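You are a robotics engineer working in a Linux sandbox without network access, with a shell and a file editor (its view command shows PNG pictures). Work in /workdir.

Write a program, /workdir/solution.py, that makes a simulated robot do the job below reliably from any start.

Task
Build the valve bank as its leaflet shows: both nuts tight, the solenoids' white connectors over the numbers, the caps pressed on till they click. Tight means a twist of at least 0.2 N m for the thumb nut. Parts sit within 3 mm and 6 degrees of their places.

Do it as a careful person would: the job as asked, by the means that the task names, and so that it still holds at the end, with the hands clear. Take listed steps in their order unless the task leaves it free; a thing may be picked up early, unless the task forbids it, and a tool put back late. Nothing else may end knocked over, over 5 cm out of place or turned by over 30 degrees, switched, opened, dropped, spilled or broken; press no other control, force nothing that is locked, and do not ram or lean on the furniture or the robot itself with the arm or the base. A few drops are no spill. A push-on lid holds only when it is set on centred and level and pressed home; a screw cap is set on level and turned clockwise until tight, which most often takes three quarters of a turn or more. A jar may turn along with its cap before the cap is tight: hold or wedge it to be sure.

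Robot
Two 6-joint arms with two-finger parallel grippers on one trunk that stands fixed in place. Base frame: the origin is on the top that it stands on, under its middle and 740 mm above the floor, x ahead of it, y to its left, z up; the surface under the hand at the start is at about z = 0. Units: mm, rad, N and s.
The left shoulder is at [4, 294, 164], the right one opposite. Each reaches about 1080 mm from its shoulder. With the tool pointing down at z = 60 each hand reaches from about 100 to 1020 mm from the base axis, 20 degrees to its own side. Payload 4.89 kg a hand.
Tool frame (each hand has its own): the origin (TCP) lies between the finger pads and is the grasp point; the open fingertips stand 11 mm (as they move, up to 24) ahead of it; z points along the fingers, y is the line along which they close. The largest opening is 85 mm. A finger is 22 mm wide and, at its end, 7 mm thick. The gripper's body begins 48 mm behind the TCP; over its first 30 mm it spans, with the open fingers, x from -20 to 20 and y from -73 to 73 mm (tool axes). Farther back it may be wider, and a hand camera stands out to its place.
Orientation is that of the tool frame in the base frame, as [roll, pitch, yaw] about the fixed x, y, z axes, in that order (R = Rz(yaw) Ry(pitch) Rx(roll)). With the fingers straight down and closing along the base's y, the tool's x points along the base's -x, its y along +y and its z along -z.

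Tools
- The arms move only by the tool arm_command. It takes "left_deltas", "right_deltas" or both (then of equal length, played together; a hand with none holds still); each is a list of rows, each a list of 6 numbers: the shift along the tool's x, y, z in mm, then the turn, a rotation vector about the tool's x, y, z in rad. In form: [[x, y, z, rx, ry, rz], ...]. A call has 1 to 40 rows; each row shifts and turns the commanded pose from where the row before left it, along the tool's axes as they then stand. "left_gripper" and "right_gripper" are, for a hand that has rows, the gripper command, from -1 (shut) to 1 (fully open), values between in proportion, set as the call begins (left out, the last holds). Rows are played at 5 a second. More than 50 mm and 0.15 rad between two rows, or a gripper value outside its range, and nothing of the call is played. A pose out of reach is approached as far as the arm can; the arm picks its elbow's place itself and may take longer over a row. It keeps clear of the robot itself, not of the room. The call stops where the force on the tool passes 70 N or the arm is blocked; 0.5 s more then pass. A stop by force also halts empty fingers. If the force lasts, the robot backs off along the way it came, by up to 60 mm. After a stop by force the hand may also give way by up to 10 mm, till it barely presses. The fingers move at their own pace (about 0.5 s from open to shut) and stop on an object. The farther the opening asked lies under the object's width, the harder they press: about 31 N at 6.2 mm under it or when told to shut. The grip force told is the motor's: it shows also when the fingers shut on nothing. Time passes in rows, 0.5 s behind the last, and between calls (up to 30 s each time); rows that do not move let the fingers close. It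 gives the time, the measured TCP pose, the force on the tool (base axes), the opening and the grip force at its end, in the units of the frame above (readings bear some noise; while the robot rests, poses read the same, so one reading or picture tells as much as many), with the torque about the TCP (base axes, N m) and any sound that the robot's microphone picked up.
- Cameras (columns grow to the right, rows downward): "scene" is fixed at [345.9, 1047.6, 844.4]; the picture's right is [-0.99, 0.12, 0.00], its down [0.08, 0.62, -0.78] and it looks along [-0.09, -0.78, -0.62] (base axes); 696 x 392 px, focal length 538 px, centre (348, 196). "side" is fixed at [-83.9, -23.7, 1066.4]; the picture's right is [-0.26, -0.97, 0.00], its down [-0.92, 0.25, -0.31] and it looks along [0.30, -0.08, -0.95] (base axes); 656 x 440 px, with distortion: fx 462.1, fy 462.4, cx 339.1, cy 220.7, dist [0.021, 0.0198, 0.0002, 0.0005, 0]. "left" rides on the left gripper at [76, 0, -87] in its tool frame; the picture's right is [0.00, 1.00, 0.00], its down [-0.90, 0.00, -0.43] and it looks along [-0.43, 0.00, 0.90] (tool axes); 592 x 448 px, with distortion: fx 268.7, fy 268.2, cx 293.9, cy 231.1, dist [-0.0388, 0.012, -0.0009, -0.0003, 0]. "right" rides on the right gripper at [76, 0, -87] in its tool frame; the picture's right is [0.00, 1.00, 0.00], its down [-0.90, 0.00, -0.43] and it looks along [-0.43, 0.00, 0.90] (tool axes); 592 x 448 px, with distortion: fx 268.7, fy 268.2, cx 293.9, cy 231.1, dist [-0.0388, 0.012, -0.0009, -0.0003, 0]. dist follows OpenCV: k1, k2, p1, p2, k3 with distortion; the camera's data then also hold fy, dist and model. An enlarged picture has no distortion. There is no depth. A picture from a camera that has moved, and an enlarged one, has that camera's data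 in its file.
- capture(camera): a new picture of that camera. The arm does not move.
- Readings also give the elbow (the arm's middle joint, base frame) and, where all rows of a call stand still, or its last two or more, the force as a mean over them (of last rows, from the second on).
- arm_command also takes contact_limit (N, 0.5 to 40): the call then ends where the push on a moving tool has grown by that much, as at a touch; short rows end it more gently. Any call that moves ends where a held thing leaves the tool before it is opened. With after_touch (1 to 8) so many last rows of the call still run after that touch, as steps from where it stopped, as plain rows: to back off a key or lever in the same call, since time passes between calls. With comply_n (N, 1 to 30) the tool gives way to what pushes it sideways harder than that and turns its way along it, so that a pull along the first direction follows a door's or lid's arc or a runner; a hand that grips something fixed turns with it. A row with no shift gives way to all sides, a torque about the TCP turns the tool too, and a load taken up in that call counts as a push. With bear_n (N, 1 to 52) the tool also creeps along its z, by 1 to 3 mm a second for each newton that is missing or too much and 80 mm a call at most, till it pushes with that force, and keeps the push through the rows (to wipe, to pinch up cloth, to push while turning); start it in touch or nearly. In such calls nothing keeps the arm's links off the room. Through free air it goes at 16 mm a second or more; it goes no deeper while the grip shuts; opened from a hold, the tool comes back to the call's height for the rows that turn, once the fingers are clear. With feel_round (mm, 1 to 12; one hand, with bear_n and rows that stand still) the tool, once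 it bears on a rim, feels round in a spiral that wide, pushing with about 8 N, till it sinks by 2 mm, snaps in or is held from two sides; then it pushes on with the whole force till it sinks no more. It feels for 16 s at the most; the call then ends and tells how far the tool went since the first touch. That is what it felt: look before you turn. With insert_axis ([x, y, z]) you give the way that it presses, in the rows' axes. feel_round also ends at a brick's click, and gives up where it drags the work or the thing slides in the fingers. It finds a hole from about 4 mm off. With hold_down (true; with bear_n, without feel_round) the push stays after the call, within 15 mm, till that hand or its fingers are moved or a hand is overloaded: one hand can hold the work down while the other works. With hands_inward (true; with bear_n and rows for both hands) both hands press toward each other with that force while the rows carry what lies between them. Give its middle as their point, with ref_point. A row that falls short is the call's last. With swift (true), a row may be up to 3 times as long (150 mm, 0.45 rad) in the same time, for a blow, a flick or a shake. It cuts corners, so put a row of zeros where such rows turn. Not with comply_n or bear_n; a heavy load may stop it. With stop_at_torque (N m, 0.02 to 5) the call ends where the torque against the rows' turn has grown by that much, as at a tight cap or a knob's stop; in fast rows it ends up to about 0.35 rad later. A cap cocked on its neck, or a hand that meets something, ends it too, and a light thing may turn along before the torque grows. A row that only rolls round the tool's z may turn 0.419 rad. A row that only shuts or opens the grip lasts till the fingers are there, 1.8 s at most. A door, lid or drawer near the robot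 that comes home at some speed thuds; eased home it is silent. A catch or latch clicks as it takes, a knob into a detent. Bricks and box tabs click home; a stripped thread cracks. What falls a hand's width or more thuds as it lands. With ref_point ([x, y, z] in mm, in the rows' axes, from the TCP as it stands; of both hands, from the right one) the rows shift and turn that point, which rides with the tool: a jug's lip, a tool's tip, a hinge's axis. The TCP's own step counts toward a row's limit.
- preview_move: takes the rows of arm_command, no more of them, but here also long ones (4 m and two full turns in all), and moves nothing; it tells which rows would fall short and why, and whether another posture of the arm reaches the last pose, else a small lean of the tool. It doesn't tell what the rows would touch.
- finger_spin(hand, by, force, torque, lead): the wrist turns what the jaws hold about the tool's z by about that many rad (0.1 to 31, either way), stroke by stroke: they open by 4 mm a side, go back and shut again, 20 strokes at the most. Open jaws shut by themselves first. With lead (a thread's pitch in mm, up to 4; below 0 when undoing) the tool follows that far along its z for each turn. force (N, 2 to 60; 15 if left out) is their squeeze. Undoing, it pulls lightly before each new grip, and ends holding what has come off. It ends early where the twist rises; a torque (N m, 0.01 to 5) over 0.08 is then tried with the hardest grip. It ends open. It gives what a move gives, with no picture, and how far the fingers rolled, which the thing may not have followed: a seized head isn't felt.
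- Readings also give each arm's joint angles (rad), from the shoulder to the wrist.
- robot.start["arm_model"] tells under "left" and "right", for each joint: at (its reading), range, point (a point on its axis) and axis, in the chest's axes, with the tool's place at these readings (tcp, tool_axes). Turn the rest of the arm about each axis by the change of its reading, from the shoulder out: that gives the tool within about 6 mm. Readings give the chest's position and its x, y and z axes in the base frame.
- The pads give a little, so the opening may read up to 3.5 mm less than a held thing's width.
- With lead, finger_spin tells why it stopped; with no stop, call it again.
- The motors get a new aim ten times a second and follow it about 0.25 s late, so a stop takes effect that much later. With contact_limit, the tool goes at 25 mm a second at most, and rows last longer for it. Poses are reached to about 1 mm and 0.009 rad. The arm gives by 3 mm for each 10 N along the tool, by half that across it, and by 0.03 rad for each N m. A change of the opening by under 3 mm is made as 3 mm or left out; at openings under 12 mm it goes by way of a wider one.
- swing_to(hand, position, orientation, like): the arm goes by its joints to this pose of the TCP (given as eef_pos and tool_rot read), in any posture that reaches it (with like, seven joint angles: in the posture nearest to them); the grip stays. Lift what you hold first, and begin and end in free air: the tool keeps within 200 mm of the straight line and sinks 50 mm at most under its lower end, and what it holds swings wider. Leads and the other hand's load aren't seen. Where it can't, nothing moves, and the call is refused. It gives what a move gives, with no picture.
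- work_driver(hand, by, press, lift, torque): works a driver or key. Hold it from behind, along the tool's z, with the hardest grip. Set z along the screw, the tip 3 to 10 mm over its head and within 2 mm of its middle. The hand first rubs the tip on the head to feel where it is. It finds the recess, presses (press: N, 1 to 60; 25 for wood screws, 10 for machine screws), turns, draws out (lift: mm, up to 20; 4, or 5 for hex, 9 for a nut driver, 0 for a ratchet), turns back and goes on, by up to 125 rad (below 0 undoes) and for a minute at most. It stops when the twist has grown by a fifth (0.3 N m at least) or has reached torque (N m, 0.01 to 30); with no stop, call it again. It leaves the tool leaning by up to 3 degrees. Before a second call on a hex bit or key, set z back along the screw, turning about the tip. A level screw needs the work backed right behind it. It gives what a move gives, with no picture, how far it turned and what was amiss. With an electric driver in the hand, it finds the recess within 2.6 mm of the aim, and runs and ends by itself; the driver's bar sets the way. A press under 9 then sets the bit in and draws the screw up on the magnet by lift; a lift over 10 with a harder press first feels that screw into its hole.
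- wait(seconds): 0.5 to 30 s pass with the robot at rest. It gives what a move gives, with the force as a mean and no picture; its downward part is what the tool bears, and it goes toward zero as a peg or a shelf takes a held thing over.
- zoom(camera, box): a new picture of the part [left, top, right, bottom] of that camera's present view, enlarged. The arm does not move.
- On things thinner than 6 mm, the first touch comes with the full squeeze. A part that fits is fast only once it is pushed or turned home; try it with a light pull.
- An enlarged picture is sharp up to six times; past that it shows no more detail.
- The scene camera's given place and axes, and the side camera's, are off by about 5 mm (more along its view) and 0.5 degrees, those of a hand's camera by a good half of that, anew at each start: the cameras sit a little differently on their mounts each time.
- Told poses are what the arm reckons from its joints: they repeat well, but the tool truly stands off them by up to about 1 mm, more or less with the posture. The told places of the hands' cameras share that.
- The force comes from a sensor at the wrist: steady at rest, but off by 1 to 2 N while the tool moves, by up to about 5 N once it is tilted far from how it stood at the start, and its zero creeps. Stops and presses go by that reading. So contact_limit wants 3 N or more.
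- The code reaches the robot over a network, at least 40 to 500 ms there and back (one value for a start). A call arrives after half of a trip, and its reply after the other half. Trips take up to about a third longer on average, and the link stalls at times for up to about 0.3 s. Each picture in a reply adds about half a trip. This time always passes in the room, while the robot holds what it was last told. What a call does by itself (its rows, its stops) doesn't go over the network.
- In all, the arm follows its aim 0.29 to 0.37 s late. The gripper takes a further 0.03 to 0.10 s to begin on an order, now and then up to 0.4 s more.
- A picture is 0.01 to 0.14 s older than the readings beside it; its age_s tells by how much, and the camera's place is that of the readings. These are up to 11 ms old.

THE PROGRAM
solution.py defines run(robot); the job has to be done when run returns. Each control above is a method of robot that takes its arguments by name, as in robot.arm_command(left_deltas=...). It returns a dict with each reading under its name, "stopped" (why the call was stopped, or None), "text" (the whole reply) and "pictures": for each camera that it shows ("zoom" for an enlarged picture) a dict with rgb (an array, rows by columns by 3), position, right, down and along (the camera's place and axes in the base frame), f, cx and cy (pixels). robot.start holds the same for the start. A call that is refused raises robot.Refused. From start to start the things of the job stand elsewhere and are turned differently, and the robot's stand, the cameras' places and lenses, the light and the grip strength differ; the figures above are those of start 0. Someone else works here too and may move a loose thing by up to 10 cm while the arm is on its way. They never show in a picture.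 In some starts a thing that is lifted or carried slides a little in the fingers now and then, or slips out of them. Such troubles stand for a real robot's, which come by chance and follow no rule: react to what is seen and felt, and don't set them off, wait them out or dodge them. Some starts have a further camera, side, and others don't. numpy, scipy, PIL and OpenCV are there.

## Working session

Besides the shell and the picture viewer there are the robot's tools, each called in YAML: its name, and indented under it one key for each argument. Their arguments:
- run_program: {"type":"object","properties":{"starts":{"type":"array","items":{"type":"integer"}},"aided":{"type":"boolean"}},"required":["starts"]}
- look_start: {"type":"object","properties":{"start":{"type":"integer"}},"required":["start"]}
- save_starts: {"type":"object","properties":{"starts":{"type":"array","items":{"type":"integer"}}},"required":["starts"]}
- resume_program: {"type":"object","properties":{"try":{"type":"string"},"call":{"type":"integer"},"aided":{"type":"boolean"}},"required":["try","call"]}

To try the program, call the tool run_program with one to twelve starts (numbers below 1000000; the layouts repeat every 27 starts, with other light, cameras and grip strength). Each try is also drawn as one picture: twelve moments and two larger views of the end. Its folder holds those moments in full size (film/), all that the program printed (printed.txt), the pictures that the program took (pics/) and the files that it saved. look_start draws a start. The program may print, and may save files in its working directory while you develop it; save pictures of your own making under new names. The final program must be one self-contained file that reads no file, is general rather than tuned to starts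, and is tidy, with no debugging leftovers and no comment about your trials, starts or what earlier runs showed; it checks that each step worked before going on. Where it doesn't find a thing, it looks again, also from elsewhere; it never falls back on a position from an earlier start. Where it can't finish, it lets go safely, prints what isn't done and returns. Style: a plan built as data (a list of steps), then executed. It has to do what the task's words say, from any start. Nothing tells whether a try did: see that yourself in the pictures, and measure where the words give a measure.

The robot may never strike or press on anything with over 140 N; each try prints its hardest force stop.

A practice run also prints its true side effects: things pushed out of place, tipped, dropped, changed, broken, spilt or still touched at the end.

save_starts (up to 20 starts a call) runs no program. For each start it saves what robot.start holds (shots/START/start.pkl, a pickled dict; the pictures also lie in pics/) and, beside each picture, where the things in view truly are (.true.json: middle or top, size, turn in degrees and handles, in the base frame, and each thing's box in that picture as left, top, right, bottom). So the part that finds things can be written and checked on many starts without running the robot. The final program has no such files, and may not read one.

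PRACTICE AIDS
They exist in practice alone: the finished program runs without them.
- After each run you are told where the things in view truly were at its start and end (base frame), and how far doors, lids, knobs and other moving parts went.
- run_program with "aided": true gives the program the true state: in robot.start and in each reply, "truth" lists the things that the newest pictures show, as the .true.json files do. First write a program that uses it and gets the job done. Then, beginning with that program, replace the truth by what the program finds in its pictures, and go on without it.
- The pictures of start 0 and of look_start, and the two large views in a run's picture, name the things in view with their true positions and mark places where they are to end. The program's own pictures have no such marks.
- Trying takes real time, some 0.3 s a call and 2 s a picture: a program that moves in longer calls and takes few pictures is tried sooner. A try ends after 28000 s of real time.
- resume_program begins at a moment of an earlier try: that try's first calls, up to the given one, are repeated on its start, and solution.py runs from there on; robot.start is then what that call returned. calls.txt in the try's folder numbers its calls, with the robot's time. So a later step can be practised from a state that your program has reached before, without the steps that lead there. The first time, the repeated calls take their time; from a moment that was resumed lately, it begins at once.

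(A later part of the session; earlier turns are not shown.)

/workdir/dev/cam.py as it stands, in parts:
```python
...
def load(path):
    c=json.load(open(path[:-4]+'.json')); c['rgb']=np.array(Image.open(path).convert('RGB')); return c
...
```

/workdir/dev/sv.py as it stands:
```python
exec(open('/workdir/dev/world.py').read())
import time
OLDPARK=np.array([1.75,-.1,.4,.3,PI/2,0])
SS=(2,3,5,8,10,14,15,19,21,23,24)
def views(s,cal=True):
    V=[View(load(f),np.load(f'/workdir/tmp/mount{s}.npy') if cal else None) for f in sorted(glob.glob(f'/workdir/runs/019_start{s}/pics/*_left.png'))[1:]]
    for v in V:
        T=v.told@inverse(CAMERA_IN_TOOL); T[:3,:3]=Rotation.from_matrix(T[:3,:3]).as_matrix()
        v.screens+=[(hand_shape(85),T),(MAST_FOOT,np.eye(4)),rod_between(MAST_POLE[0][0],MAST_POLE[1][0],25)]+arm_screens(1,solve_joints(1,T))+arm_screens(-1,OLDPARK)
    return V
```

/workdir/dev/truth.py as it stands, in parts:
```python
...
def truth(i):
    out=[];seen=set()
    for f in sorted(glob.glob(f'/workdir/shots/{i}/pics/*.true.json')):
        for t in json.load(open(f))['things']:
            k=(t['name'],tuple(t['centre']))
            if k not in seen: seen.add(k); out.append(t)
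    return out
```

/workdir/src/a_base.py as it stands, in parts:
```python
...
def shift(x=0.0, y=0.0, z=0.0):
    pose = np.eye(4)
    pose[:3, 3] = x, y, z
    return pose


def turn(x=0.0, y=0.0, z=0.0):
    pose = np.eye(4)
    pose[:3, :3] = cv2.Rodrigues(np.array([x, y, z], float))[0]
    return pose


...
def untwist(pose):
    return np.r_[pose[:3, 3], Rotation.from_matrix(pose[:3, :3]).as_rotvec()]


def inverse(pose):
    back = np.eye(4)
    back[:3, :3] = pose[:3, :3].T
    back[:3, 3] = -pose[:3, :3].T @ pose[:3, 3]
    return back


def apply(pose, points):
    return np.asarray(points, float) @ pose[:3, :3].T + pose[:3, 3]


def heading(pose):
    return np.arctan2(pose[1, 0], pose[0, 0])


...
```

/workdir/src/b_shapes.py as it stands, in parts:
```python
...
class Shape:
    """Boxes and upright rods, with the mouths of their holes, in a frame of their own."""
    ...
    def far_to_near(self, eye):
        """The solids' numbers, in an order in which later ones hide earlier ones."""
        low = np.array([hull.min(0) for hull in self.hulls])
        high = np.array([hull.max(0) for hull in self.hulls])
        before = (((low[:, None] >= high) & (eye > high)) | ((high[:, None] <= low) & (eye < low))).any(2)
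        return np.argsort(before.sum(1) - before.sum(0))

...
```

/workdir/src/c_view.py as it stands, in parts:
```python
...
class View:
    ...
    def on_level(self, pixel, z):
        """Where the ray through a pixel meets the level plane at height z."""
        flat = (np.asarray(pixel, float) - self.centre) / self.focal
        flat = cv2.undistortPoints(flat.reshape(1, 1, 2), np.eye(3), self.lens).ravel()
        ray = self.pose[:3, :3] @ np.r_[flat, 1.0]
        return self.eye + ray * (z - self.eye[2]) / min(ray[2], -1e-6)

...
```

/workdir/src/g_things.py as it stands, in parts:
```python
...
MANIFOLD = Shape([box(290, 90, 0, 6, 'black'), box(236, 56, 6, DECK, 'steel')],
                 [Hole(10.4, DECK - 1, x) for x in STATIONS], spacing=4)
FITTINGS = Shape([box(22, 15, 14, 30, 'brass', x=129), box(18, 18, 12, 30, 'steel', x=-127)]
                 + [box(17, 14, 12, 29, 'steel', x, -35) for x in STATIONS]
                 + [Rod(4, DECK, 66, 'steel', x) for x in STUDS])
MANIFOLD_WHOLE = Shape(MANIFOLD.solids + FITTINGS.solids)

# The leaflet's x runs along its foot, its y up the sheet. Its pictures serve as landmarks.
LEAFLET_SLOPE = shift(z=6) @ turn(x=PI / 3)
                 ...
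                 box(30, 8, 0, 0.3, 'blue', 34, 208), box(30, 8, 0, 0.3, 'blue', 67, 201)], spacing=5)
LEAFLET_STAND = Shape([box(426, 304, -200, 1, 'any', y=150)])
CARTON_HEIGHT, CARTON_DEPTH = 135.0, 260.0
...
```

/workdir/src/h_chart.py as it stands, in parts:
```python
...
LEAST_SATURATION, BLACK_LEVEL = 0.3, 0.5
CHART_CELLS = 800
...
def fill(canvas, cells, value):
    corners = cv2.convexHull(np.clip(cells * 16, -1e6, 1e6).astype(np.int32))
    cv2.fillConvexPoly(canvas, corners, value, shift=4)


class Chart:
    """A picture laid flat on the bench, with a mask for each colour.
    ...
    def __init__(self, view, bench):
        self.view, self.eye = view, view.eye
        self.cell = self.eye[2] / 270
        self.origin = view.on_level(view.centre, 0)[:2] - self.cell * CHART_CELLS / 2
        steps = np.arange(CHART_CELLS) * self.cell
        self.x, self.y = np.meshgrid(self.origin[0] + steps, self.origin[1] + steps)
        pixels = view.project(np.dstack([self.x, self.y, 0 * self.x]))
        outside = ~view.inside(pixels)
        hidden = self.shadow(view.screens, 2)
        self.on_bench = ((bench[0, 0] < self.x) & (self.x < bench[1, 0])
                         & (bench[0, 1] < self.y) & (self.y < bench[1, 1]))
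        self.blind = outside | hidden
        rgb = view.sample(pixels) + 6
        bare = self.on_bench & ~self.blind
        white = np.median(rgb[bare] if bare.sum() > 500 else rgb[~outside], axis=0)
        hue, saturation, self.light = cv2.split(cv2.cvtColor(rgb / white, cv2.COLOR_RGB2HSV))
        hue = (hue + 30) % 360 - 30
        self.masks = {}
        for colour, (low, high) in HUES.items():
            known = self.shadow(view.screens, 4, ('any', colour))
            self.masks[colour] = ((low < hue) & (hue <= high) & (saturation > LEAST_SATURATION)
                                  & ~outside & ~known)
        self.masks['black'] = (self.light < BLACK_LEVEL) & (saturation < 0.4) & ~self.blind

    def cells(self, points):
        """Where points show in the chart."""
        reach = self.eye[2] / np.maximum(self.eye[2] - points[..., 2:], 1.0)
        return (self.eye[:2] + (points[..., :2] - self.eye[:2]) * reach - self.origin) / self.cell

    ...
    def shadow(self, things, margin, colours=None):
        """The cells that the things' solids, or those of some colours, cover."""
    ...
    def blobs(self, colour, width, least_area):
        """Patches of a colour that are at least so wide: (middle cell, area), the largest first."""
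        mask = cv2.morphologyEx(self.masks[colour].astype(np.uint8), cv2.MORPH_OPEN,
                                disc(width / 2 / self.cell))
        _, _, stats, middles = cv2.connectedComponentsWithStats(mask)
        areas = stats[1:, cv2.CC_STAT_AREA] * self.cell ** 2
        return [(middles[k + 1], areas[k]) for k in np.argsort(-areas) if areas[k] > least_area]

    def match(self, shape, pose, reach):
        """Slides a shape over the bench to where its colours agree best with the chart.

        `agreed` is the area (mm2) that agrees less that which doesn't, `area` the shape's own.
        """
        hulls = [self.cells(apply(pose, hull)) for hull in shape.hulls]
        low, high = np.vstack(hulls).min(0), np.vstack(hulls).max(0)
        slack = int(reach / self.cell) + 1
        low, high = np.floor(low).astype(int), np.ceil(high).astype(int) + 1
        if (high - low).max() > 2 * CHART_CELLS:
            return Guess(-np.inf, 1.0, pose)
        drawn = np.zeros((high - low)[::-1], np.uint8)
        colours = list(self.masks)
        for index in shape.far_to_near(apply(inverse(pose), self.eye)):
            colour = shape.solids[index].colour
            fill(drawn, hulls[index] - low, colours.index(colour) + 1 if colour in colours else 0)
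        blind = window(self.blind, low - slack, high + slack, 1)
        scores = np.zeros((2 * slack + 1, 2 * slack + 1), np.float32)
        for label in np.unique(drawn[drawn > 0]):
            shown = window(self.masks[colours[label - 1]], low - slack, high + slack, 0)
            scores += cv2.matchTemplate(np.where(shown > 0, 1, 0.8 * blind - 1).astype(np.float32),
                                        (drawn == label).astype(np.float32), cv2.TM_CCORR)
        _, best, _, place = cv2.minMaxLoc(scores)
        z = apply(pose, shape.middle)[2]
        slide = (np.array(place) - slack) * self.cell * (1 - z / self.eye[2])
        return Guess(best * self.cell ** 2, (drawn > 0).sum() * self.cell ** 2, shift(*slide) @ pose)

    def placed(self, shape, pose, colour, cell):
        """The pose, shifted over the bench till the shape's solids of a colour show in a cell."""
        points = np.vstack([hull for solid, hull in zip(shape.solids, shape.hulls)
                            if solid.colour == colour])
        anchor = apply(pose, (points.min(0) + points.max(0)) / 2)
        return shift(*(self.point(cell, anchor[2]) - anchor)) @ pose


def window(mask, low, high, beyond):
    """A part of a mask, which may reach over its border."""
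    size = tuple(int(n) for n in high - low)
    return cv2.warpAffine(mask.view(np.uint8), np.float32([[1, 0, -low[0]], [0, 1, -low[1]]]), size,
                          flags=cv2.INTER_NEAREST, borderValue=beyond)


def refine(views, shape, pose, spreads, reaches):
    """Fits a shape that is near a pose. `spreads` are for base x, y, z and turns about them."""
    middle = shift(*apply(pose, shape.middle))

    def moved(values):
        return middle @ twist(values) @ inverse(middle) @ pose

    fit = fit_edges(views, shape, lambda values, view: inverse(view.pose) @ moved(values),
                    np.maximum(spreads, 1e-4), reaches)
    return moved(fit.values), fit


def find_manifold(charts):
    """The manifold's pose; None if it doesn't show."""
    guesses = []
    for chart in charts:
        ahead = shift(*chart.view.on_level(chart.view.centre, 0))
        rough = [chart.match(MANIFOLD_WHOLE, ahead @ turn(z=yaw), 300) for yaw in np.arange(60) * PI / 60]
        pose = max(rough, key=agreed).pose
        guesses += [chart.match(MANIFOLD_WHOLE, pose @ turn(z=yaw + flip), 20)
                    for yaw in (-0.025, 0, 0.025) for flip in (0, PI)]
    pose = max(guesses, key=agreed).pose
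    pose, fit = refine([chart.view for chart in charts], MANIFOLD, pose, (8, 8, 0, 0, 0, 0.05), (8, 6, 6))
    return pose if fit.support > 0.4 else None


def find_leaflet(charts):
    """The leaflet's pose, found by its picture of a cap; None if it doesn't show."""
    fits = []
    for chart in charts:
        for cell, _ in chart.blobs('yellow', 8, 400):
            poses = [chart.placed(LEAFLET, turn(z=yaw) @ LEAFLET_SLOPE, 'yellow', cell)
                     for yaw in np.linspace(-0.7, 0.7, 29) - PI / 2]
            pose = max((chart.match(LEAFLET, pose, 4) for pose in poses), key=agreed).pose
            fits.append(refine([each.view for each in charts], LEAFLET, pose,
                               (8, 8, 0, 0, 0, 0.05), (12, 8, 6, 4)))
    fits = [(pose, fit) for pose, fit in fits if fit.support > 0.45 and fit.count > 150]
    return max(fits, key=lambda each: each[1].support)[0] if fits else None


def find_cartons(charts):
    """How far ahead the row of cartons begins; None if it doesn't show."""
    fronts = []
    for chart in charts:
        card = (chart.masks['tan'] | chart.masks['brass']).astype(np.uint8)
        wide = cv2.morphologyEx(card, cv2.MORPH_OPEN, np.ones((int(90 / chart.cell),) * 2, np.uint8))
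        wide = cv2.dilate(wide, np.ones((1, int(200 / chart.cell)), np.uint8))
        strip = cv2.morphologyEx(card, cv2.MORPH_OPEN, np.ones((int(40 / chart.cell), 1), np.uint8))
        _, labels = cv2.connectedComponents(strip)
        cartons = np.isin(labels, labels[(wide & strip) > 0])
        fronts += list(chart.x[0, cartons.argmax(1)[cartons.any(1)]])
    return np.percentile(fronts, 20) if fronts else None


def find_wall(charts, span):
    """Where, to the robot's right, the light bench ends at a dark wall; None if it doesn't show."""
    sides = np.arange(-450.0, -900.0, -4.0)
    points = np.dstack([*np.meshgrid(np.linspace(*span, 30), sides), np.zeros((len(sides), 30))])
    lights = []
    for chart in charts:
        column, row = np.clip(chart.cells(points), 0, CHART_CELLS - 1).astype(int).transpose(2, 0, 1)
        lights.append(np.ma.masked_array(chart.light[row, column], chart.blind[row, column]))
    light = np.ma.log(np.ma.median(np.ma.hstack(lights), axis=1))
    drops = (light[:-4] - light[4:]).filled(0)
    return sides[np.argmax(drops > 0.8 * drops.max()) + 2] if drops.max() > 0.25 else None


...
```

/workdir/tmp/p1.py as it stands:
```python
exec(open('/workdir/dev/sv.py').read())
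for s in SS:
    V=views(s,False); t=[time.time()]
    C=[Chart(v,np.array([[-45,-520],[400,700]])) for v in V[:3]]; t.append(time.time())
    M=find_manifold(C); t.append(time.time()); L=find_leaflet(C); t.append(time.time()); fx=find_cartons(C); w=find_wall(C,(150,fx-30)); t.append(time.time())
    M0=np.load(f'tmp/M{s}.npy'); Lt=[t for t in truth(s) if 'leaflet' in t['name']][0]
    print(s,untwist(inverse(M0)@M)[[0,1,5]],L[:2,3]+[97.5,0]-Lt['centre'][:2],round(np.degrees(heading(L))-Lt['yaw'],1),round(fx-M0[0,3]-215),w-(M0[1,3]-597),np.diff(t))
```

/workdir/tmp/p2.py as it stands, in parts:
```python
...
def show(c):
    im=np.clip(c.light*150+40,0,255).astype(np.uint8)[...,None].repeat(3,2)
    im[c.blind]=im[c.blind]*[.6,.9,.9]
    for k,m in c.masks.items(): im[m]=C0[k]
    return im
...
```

View /workdir/tmp/a.png

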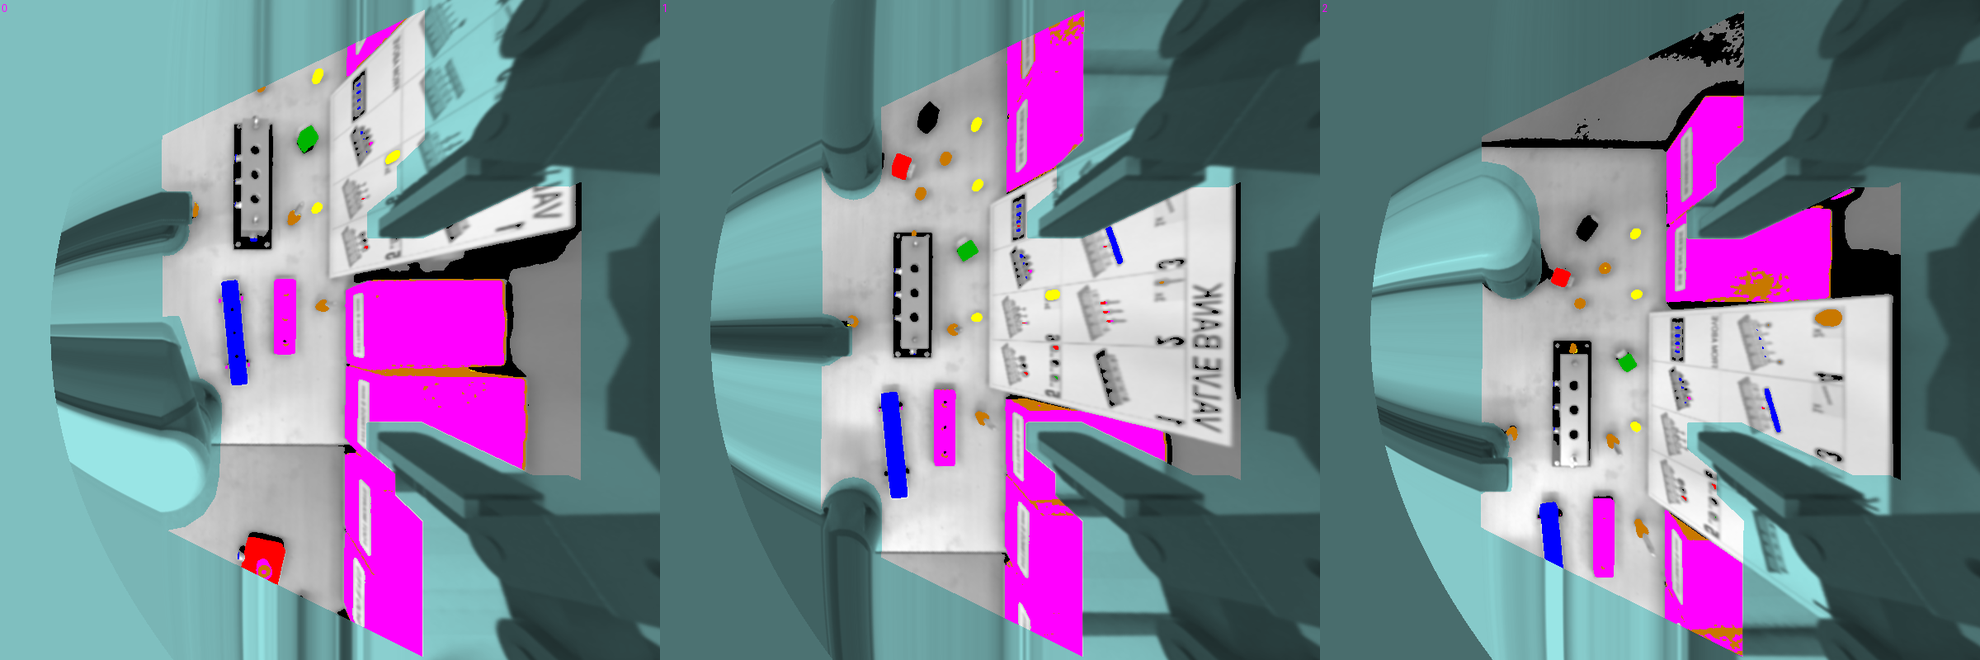

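```bash
cd /workdir; python3 - <<'E'
p='/workdir/src/h_chart.py'; s=open(p).read()
old=s[s.index("def find_leaflet"):s.index("def find_cartons")]
new='''def lights_at(charts, points):
    """How light the charts show rows of points; masked where they don't show them."""
    lights = []
    for chart in charts:
        column, row = np.clip(chart.cells(points), 0, CHART_CELLS - 1).astype(int).transpose(2, 0, 1)
        lights.append(np.ma.masked_array(chart.light[row, column], chart.blind[row, column]))
    return np.ma.hstack(lights)


def find_leaflet(charts):
    """The leaflet's pose, found by its yellow cap and its dark view from above; or None."""
    panel = apply(ABOVE_PANEL, [[x, y, 0] for x in range(-120, 121, 30) for y in (-30, 0, 30)])
    paper = apply(ABOVE_PANEL, [[x, y, 0] for x in range(-120, 121, 30) for y in (-90, 90)])
    fits = []
    for chart in charts:
        for cell, _ in chart.blobs('yellow', 8, 400):
            poses = [chart.placed(LEAFLET, turn(z=yaw) @ LEAFLET_SLOPE, 'yellow', cell)
                     for yaw in np.linspace(-0.8, 0.8, 81) - PI / 2]
            dark, light = (lights_at(charts, np.array([apply(pose, points) for pose in poses]))
                           for points in (panel, paper))
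            contrast = (light.mean(1) - 2 * light.std(1) - dark.mean(1)).filled(-1)
            fits.append(refine([each.view for each in charts], LEAFLET, poses[contrast.argmax()],
                               (8, 8, 0, 0, 0, 0.05), (12, 8, 6, 4)))
    fits = [(pose, fit) for pose, fit in fits if fit.support > 0.45 and fit.count > 150]
    return max(fits, key=lambda each: each[1].support)[0] if fits else None


'''
s=s.replace(old,new)
old=s[s.index("    lights = []\n    for chart in charts:\n        column, row",s.index("def find_wall")):s.index("    drops =")]
s=s.replace(old,"    light = np.ma.log(np.ma.median(lights_at(charts, points), axis=1))\n")
open(p,'w').write(s)
p='/workdir/src/g_things.py'; s=open(p).read()
old=s[s.index("# The leaflet's x"):s.index("LEAFLET_STAND")]
new='''# The leaflet's x runs along its foot, its y up the sheet. Two of its pictures are landmarks:
# the cap, and the bank from above, onto which ABOVE_PANEL maps the manifold's frame.
LEAFLET_SLOPE = shift(z=6) @ turn(x=PI / 3)
ABOVE_PANEL = shift(150.5, 64) @ np.diag([0.314, 0.314, 0, 1])
LEAFLET = Shape([box(420, 300, -3, 0, 'white', y=150), box(91, 28, 0, 0.3, 'black', 150.5, 64),
                 box(21, 24, 0, 0.3, 'yellow', -14.5, 124.5)], spacing=5)
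'''
s=s.replace(old,new); open(p,'w').write(s)
E
python3 tmp/p1.py
```

```text
2 [ 4.41 -1.37 -0.  ] [-0.61 -1.93] -0.5 3 2.212997544897007 [0.26 0.65 0.58 0.01]
3 [-3.13  1.21 -0.  ] [3.52 5.12] -0.5 7 13.454652618116029 [0.23 0.65 0.49 0.01]
5 [-2.33 -0.39  0.  ] [-1.26  3.41] 0.1 0 14.226428942241796 [0.21 0.58 0.65 0.01]Traceback (most recent call last):
  File "/workdir/tmp/p1.py", line 7, in <module>
    print(s,untwist(inverse(M0)@M)[[0,1,5]],L[:2,3]+[97.5,0]-Lt['centre'][:2],round(np.degrees(heading(L))-Lt['yaw'],1),round(fx-M0[0,3]-215),w-(M0[1,3]-597),np.diff(t))
                    ~~~~~~~~~~~^~
ValueError: matmul: Input operand 1 does not have enough dimensions (has 0, gufunc core with signature (n?,k),(k,m?)->(n?,m?) requires 1)
```

```bash
cd /workdir; python3 - <<'E'
p='/workdir/src/h_chart.py'; s=open(p).read()
old=s[s.index("def find_manifold"):s.index("def lights_at")]
new='''def find_manifold(charts):
    """The manifold's pose; None if it doesn't show."""
    fits = []
    for chart in charts:
        ahead = shift(*chart.view.on_level(chart.view.centre, 0))
        pose = max((chart.match(MANIFOLD_WHOLE, ahead @ turn(z=yaw), 300)
                    for yaw in np.arange(60) * PI / 60), key=agreed).pose
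        guess = max((chart.match(MANIFOLD_WHOLE, pose @ turn(z=yaw + flip), 20)
                     for yaw in (-0.025, 0, 0.025) for flip in (0, PI)), key=agreed)
        pose, fit = refine([chart.view], MANIFOLD, guess.pose, (8, 8, 0, 0, 0, 0.05), (8, 6, 6))
        if fit.support > 0.5 and fit.count > 150:
            fits.append(guess._replace(pose=pose))
    return max(fits, key=agreed).pose if fits else None


'''
s=s.replace(old,new); open(p,'w').write(s)
E
python3 tmp/p1.py; cat > tmp/p3.py <<'E'
exec(open('/workdir/dev/sv.py').read())
for s in SS:
    V=views(s); M0=np.load(f'tmp/M{s}.npy')
    C=[Chart(v,np.array([[-45,-520],[400,700]])) for v in V[:3]]
    sides = M0[1,3]-597+np.arange(24,-25,-4.)
    points = np.dstack([*np.meshgrid(np.linspace(150,380, 30), sides), np.zeros((len(sides), 30))])
    print(s,np.ma.median(lights_at(C,points),axis=1).filled(0))
E
python3 tmp/p3.py
```

```text
2 [ 4.47 -1.48  0.  ] [-0.61 -1.93] -0.5 3 2.212997544897007 [0.23 0.57 0.54 0.01]
3 [-2.94  1.08 -0.  ] [3.52 5.12] -0.5 7 13.454652618116029 [0.2  0.57 0.45 0.01]
5 [-2.07 -0.05  0.  ] [-1.26  3.41] 0.1 0 14.226428942241796 [0.2  0.58 0.65 0.01]
2 [0.66 0.64 0.62 0.58 0.54 0.45 0.36 0.38 0.41 0.43 0.44 0.44 0.45]
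3 [0.79 0.77 0.74 0.7  0.62 0.47 0.4  0.43 0.46 0.48 0.49 0.5  0.5 ]
5 [0.79 0.77 0.74 0.69 0.64 0.5  0.41 0.44 0.47 0.49 0.5  0.51 0.51]
8 [0.65 0.63 0.6  0.57 0.52 0.43 0.35 0.4  0.42 0.44 0.44 0.44 0.45]
10 [0.67 0.65 0.61 0.58 0.52 0.4  0.37 0.4  0.43 0.45 0.45 0.46 0.46]
14 [0.66 0.64 0.62 0.58 0.51 0.4  0.37 0.4  0.42 0.45 0.45 0.46 0.45]
15 [0.68 0.66 0.64 0.59 0.53 0.42 0.38 0.41 0.43 0.45 0.46 0.46 0.47]
19 [0.63 0.62 0.59 0.55 0.52 0.4  0.35 0.38 0.42 0.43 0.44 0.44 0.44]
21 [0.78 0.77 0.72 0.67 0.61 0.44 0.4  0.43 0.46 0.48 0.49 0.5  0.5 ]
23 [0.79 0.77 0.74 0.7  0.65 0.46 0.41 0.44 0.47 0.49 0.5  0.51 0.51]
24 [0.76 0.75 0.72 0.68 0.59 0.44 0.39 0.42 0.45 0.47 0.48 0.49 0.48]Traceback (most recent call last):
  File "/workdir/tmp/p1.py", line 7, in <module>
    print(s,untwist(inverse(M0)@M)[[0,1,5]],L[:2,3]+[97.5,0]-Lt['centre'][:2],round(np.degrees(heading(L))-Lt['yaw'],1),round(fx-M0[0,3]-215),w-(M0[1,3]-597),np.diff(t))
                    ~~~~~~~~~~~^~
ValueError: matmul: Input operand 1 does not have enough dimensions (has 0, gufunc core with signature (n?,k),(k,m?)->(n?,m?) requires 1)
```

```bash
cd /workdir; sed -i "s/    drops = (light\[:-4\] - light\[4:\]).filled(0)/    drops = (light[:-2] - light[2:]).filled(0)/; s/    return sides\[np.argmax(drops > 0.8 \* drops.max()) + 2\] if drops.max() > 0.25 else None/    return sides[drops.argmax() + 1] if drops.max() > 0.15 else None/" src/h_chart.py; cat > tmp/p3.py <<'E'
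exec(open('/workdir/dev/sv.py').read())
for s in SS:
    V=views(s,False); M0=np.load(f'tmp/M{s}.npy')
    for chart in [Chart(v,np.array([[-45,-520],[400,700]])) for v in V[:3]]:
        ahead = shift(*chart.view.on_level(chart.view.centre, 0))
        g = max((chart.match(MANIFOLD_WHOLE, ahead @ turn(z=yaw), 300) for yaw in np.arange(60) * PI / 60), key=agreed)
        h=chart.match(MANIFOLD_WHOLE,M0,20)
        print(s,round(g.agreed),round(g.area),untwist(inverse(M0)@g.pose)[[0,1,5]],round(h.agreed),round(h.area),end=' | ')
    print()
E
python3 tmp/p3.py
```

```text
2 1820 8566 [-6.38  8.91 -3.14] 3869 7654 | 2 2353 8569 [ 3.79  8.97 -3.14] 3652 8226 | 2 2203 8208 [ 545.43 -102.09   -2.83] 1208 8000 | 
3 274 9693 [-241.44  372.02   -1.68] 3582 8189 | 3 2211 8549 [-4.46 10.15  3.14] 2455 8742 | 3 368 8555 [ 4.83 11.11  3.14] 1779 8093 | 
5 307 9715 [-237.59  461.82   -1.68] 4441 8630 | 5 1409 8602 [-2.18 10.42  3.14] 4082 9171 | 5 -739 8255 [444.28 -96.98   3.09] 2288 9134 | 
8 1237 8597 [-424.4   411.92    1.94] 1414 7706 | 8 1441 8584 [-174.22  412.63    1.94] 1379 8653 | 8 2190 8168 [549.34 -94.56  -2.46] 1824 8201 | 
10 1876 8619 [-15.53  14.35   3.14] 3408 8081 | 10 1776 8612 [-4.49 12.79  3.14] 2548 8469 | 10 2061 8403 [547.9  -92.92  -2.25] 848 8191 | 
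14 464 8619 [-12.97  12.52   3.14] 3342 8637 | 14 936 8231 [-3.56 12.32  3.09] 3450 9248 | 14 2031 8428 [545.31 -45.09  -2.25] 1713 8995 | 
15 1536 8577 [-8.36 14.43 -3.14] 3079 7763 | 15 913 8602 [ 2.11 11.17 -3.14] 1438 8266 | 15 1877 7968 [ 547.97 -104.05   -2.3 ] 222 8594 | 
19 2396 8559 [-8.81 11.47  3.14] 4062 7680 | 19 2557 8536 [ 0.02 11.21  3.14] 3673 8205 | 19 2468 8358 [547.15 -97.74  -2.83] 1836 8074 | 
21 487 9350 [-173.44  411.89    1.62] 3939 7768 | 21 2639 8612 [-5.79 10.51  3.14] 3798 8162 | 21 259 8552 [ 2.6  11.37  3.14] 2358 7940 | 
23 197 9690 [-237.12  376.44   -1.68] 2567 7656 | 23 1620 8580 [-1.13  7.62  3.14] 1525 8230 | 23 -183 8662 [ 5.28 10.56  3.14] 1244 8428 | 
24 474 8615 [-599.94  397.59    1.94] 3670 7508 | 24 2014 8652 [ 2.4  15.69  3.14] 2698 8180 | 24 470 8615 [-100.18  397.7     1.94] 2058 8213 | 
```

```bash
cd /workdir; python3 - <<'E'
p='/workdir/src/h_chart.py'; s=open(p).read()
old=s[s.index("        drawn = np.zeros((high"):s.index("        _, best, _, place")]
new='''        drawn = np.zeros((high - low)[::-1], np.uint8)
        colours = [solid.colour for solid in shape.solids]
        for index in shape.far_to_near(apply(inverse(pose), self.eye)):
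            fill(drawn, hulls[index] - low, colours.index(colours[index]) + 1)
        scores = sum(cv2.matchTemplate(window(self.agreement(colour), low - slack, high + slack),
                                       (drawn == colours.index(colour) + 1).astype(np.float32),
                                       cv2.TM_CCORR) for colour in set(colours))
'''
s=s.replace(old,new)
s=s.replace('''    def match(self''','''    def agreement(self, colour):
        """What each cell says for a solid of a colour; for a grey one it can only speak against."""
        if colour not in self.agreements:
            if colour in self.masks:
                votes = np.where(self.masks[colour], 1, np.where(self.blind, -0.2, -1))
            else:
                votes = -0.5 * np.any(list(self.masks.values()), axis=0)
            self.agreements[colour] = votes.astype(np.float32)
        return self.agreements[colour]

    def match(self''')
s=s.replace("        self.masks = {}\n","        self.masks, self.agreements = {}, {}\n")
old=s[s.index("def window"):s.index("def refine")]
new='''def window(image, low, high):
    """A part of an image, which may reach over its border."""
    return cv2.warpAffine(image, np.float32([[1, 0, -low[0]], [0, 1, -low[1]]]), tuple(map(int, high - low)),
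                          flags=cv2.INTER_NEAREST, borderValue=-0.2)


'''
s=s.replace(old,new)
s=s.replace("for yaw in np.arange(60) * PI / 60), key=agreed).pose","for yaw in np.arange(120) * PI / 60), key=agreed).pose")
open(p,'w').write(s)
E
sed -i 's/np.arange(60) \* PI/np.arange(120) * PI/' tmp/p3.py; python3 tmp/p3.py; python3 tmp/p1.py
```

```text
2 972 30286 [0.77 8.91 0.  ] 2910 28171 | 2 1912 29798 [3.79 8.97 0.  ] 2752 27561 | 2 866 28109 [547.17 -12.7   -1.57] 148 28207 | 
3 -1219 29339 [-75.1  373.77  -0.31] 2793 28729 | 3 2167 29751 [-4.46 10.15 -0.  ] 1763 28327 | 3 142 29775 [-4.1  11.11 -0.  ] 984 27810 | 
5 -898 29695 [-81.94 399.06   0.05] 3383 28733 | 5 447 29821 [-2.17 12.21 -0.  ] 3176 27835 | 5 -1110 30015 [442.49 -96.98   3.09] 1441 27921 | 
8 990 27926 [-503.16  390.56   -1.15] 716 28097 | 8 1339 29798 [ 2.24 11.93 -0.  ] 593 28017 | 8 947 27908 [ -2.44 388.87  -1.15] 857 28390 | 
10 1289 29867 [-11.95  14.35  -0.  ] 2589 28123 | 10 1701 29855 [-4.49 12.79 -0.  ] 1787 27761 | 10 780 28134 [538.96 -14.16  -1.57] -115 28196 | 
14 -653 29867 [-11.18  12.52  -0.  ] 2285 28108 | 14 -27 29640 [-3.56 12.32 -0.05] 2449 27615 | 14 627 28156 [536.42  37.29  -1.57] 767 28280 | 
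15 1204 30297 [-6.57 14.43  0.  ] 2481 28236 | 15 1075 29821 [ 2.11 11.17  0.  ] 847 27583 | 15 741 28021 [546.16 -16.59  -1.57] -636 28847 | 
19 1364 30147 [-8.81 11.47  3.14] 2866 28039 | 19 1831 29705 [ 0.02 11.21 -0.  ] 2535 27476 | 19 511 27909 [ -7.34 400.64  -1.15] 522 28207 | 
21 184 28002 [-51.77 411.88   1.15] 2965 28751 | 21 2339 29855 [-5.79 10.51 -0.  ] 2847 27871 | 21 198 27985 [447.5  413.35   1.15] 1501 27664 | 
23 -1274 29551 [-72.58 369.12  -0.16] 1794 28696 | 23 1580 29798 [-1.13  9.41 -0.  ] 896 27813 | 23 -102 29645 [ 1.7  10.57 -0.05] 576 27900 | 
24 815 27926 [-605.31  395.81   -1.15] 2476 28679 | 24 1398 29855 [ 2.4  15.69 -0.  ] 1678 27860 | 24 813 27926 [-105.55  395.92   -1.15] 1279 27885 | 
2 [ 4.47 -1.48 -3.14] [-0.61 -1.93] -0.5 3 -1.7870024551029928 [0.19 1.3  0.54 0.01]
3 [-2.94  1.08 -0.  ] [3.52 5.12] -0.5 7 9.454652618116029 [0.24 1.34 0.49 0.01]
5 [-2.07 -0.05  0.  ] [-1.26  3.41] 0.1 0 10.226428942241796 [0.23 1.32 0.7  0.01]
8 [ 3.24  1.43 -0.01] [-1.44 -8.9 ] -0.7 3 5.655265020658248 [0.21 1.32 0.28 0.01]
10 [-3.4   3.54 -3.14] [4.11 3.12] 0.2 8 7.018042767578777 [0.19 1.3  0.47 0.01]
14 [-3.34 -2.11 -0.  ] [-4.42  0.65] -0.4 -2 13.316099884913001 [0.19 1.29 0.61 0.01]
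15 [ 2.63  3.6  -3.14] [5.76 2.26] -0.1 8 2.068812405250924 [0.19 1.23 0.52 0.01]
19 [1.6  0.81 3.14] [ 0.33 -3.13] -0.3 4 6.352830223191177 [0.16 1.25 0.57 0.01]
21 [-4.83  0.46  0.  ] [0.62 6.32] 0.0 4 13.147332465897762 [0.2  1.28 0.53 0.01]
23 [-1.88 -0.89 -0.  ] [-2.89  1.8 ] -0.3 2 10.399145461542844 [0.22 1.27 0.61 0.01]
24 [2.96 5.8  0.  ] [ 4.98 -1.81] -0.3 7 4.80452778275253 [0.19 1.27 0.39 0.01]
```

```bash
cd /workdir; python3 - <<'E'
p='/workdir/src/h_chart.py'; s=open(p).read()
s=s.replace("""        self.masks['black'] = (self.light < BLACK_LEVEL) & (saturation < 0.4) & ~self.blind
""","""        self.masks['black'] = (self.light < BLACK_LEVEL) & (saturation < 0.4) & bare
""")
s=s.replace("""        self.on_bench = ((bench[0, 0] < self.x) & (self.x < bench[1, 0])
                         & (bench[0, 1] < self.y) & (self.y < bench[1, 1]))
""","""        on_bench = ((bench[0, 0] < self.x) & (self.x < bench[1, 0])
                    & (bench[0, 1] < self.y) & (self.y < bench[1, 1]))
""").replace("self.on_bench","on_bench")
old=s[s.index("def find_manifold"):s.index("def lights_at")]
new='''def find_manifold(charts):
    """The manifold's pose, perhaps end for end; None if it doesn't show."""
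    fits = []
    for chart in charts:
        ahead = shift(*chart.view.on_level(chart.view.centre * [1, 0.7], 0))
        pose = max((chart.match(MANIFOLD, ahead @ turn(z=yaw), 300)
                    for yaw in np.arange(60) * PI / 60), key=agreed).pose
        guess = max((chart.match(MANIFOLD, pose @ turn(z=yaw), 20) for yaw in (-0.025, 0, 0.025)),
                    key=agreed)
        pose, fit = refine([chart.view], MANIFOLD, guess.pose, (8, 8, 0, 0, 0, 0.05), (8, 6, 6))
        if fit.support > 0.5 and fit.count > 150:
            fits.append(guess._replace(pose=pose))
    return max(fits, key=agreed).pose if fits else None


def right_way_round(charts, pose):
    """Of the manifold's two ways round, that which has its silencer and ports where they show."""
    def shown(way):
        return sum((chart.masks[colour] & chart.shadow([(FITTINGS, way)], 2, solids)).sum() * chart.cell ** 2
                   for chart in charts for colour, solids in (('brass', ['brass']), ('blue', ['blue'])))

    return max((pose, pose @ turn(z=PI)), key=shown)


'''
new=new.replace("""2, solids)).sum() * chart.cell ** 2
                   for chart in charts for colour, solids in (('brass', ['brass']), ('blue', ['blue'])))""","""1, [colour])).sum()
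                   for chart in charts for colour in ('brass', 'blue'))""")
s=s.replace(old,new); open(p,'w').write(s)
p='/workdir/src/g_things.py'; s=open(p).read()
s=s.replace("box(17, 14, 12, 29, 'steel', x, -35)","box(17, 14, 12, 29, 'blue', x, -35)").replace("MANIFOLD_WHOLE = Shape(MANIFOLD.solids + FITTINGS.solids)\n","")
open(p,'w').write(s)
E
cat > tmp/p1.py <<'E'
exec(open('/workdir/dev/sv.py').read())
for s in SS:
    V=views(s,False); t=[time.time()]
    C=[Chart(v,np.array([[-45,-520],[400,700]])) for v in V[:3]]; t.append(time.time())
    M=find_manifold(C); t.append(time.time()); M0=np.load(f'tmp/M{s}.npy')
    print(s,[None if m is None else untwist(inverse(M0)@m)[[0,1]].round() for m in [find_manifold([c]) for c in C]])
    C=[Chart(v,np.array([[-45,-520],[400,700]])) for v in views(s)]
    print('   ',[[sum((chart.masks[colour] & chart.shadow([(FITTINGS, way)], 1, [colour])).sum() for chart in C[4:]).item() for colour in ('brass','blue')] for way in (M0,M0@turn(z=PI))])
    C=C[:3];L=find_leaflet(C); t.append(time.time()); fx=find_cartons(C); w=find_wall(C,(150,fx-30)); t.append(time.time())
    Lt=[t for t in truth(s) if 'leaflet' in t['name']][0]
    print('   ',untwist(inverse(M0)@M)[[0,1,5]],L[:2,3]+[97.5,0]-Lt['centre'][:2],round(np.degrees(heading(L))-Lt['yaw'],1),round(fx-M0[0,3]-215),round(w-(M0[1,3]-597)),np.diff(t))
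E
python3 tmp/p1.py
```

```text
2 [array([ 4., -1.]), array([ 5., -1.]), None]
    [[557, 509], [0, 0]]
    [ 4.47 -1.48 -3.14] [0.28 2.51] -0.5 4 6 [0.23 0.45 1.59 0.01]
3 [None, array([-3.,  1.]), array([-4.,  2.])]
    [[143, 506], [0, 0]]
    [-2.94  1.08  3.14] [0.88 3.16] -0.4 4 5 [0.17 0.45 1.49 0.01]
5 [None, array([-2., -0.]), array([-2., -2.])]
    [[164, 298], [0, 0]]
    [-2.07 -0.05 -3.14] [-0.34  0.37] -0.1 3 6 [0.19 0.46 1.69 0.01]
8 [array([ 2., -1.]), array([3., 1.]), array([5., 3.])]
    [[504, 505], [0, 0]]
    [5.46 3.38 3.13] [-0.52 -3.02] 0.0 4 6 [0.17 0.48 1.26 0.01]
10 [array([-3.,  4.]), array([-4.,  3.]), None]
    [[557, 473], [0, 0]]
    [-3.4   3.54 -3.14] [ 0.22 -1.03] 0.0 4 7 [0.17 0.45 1.49 0.01]
14 [array([-3., -2.]), array([-3., -1.]), None]
    [[527, 229], [0, 0]]
    [-3.33 -2.11  3.14] [-0.2   0.83] 0.1 3 5 [0.18 0.49 1.57 0.01]
15 [array([3., 4.]), array([2., 3.]), None]
    [[522, 520], [0, 0]]
    [ 2.63  3.6  -3.14] [1.98 3.87] -0.3 3 6 [0.16 0.45 1.43 0.01]
19 [array([2., 1.]), array([2., 1.]), array([4., 2.])]
    [[532, 509], [0, 0]]
    [1.61 0.81 3.14] [ 0.27 -0.29] 0.0 2 6 [0.16 0.45 1.45 0.01]
21 [array([-21.,   1.]), array([-5.,  0.]), array([-5.,  0.])]
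    [[151, 521], [0, 0]]
    [-4.83  0.46 -3.14] [0.38 0.93] -0.0 4 5 [0.16 0.44 1.49 0.01]
23 [None, array([-2., -1.]), None]
    [[148, 504], [0, 0]]
    [-1.89 -0.89  3.14] [-1.02  0.3 ] 0.0 4 6 [0.17 0.43 1.61 0.01]
24 [None, array([3., 6.]), array([4., 6.])]
    [[150, 502], [0, 0]]
    [ 2.94  5.8  -3.14] [0.5  1.74] 0.0 4 5 [0.17 0.44 1.43 0.01]
```

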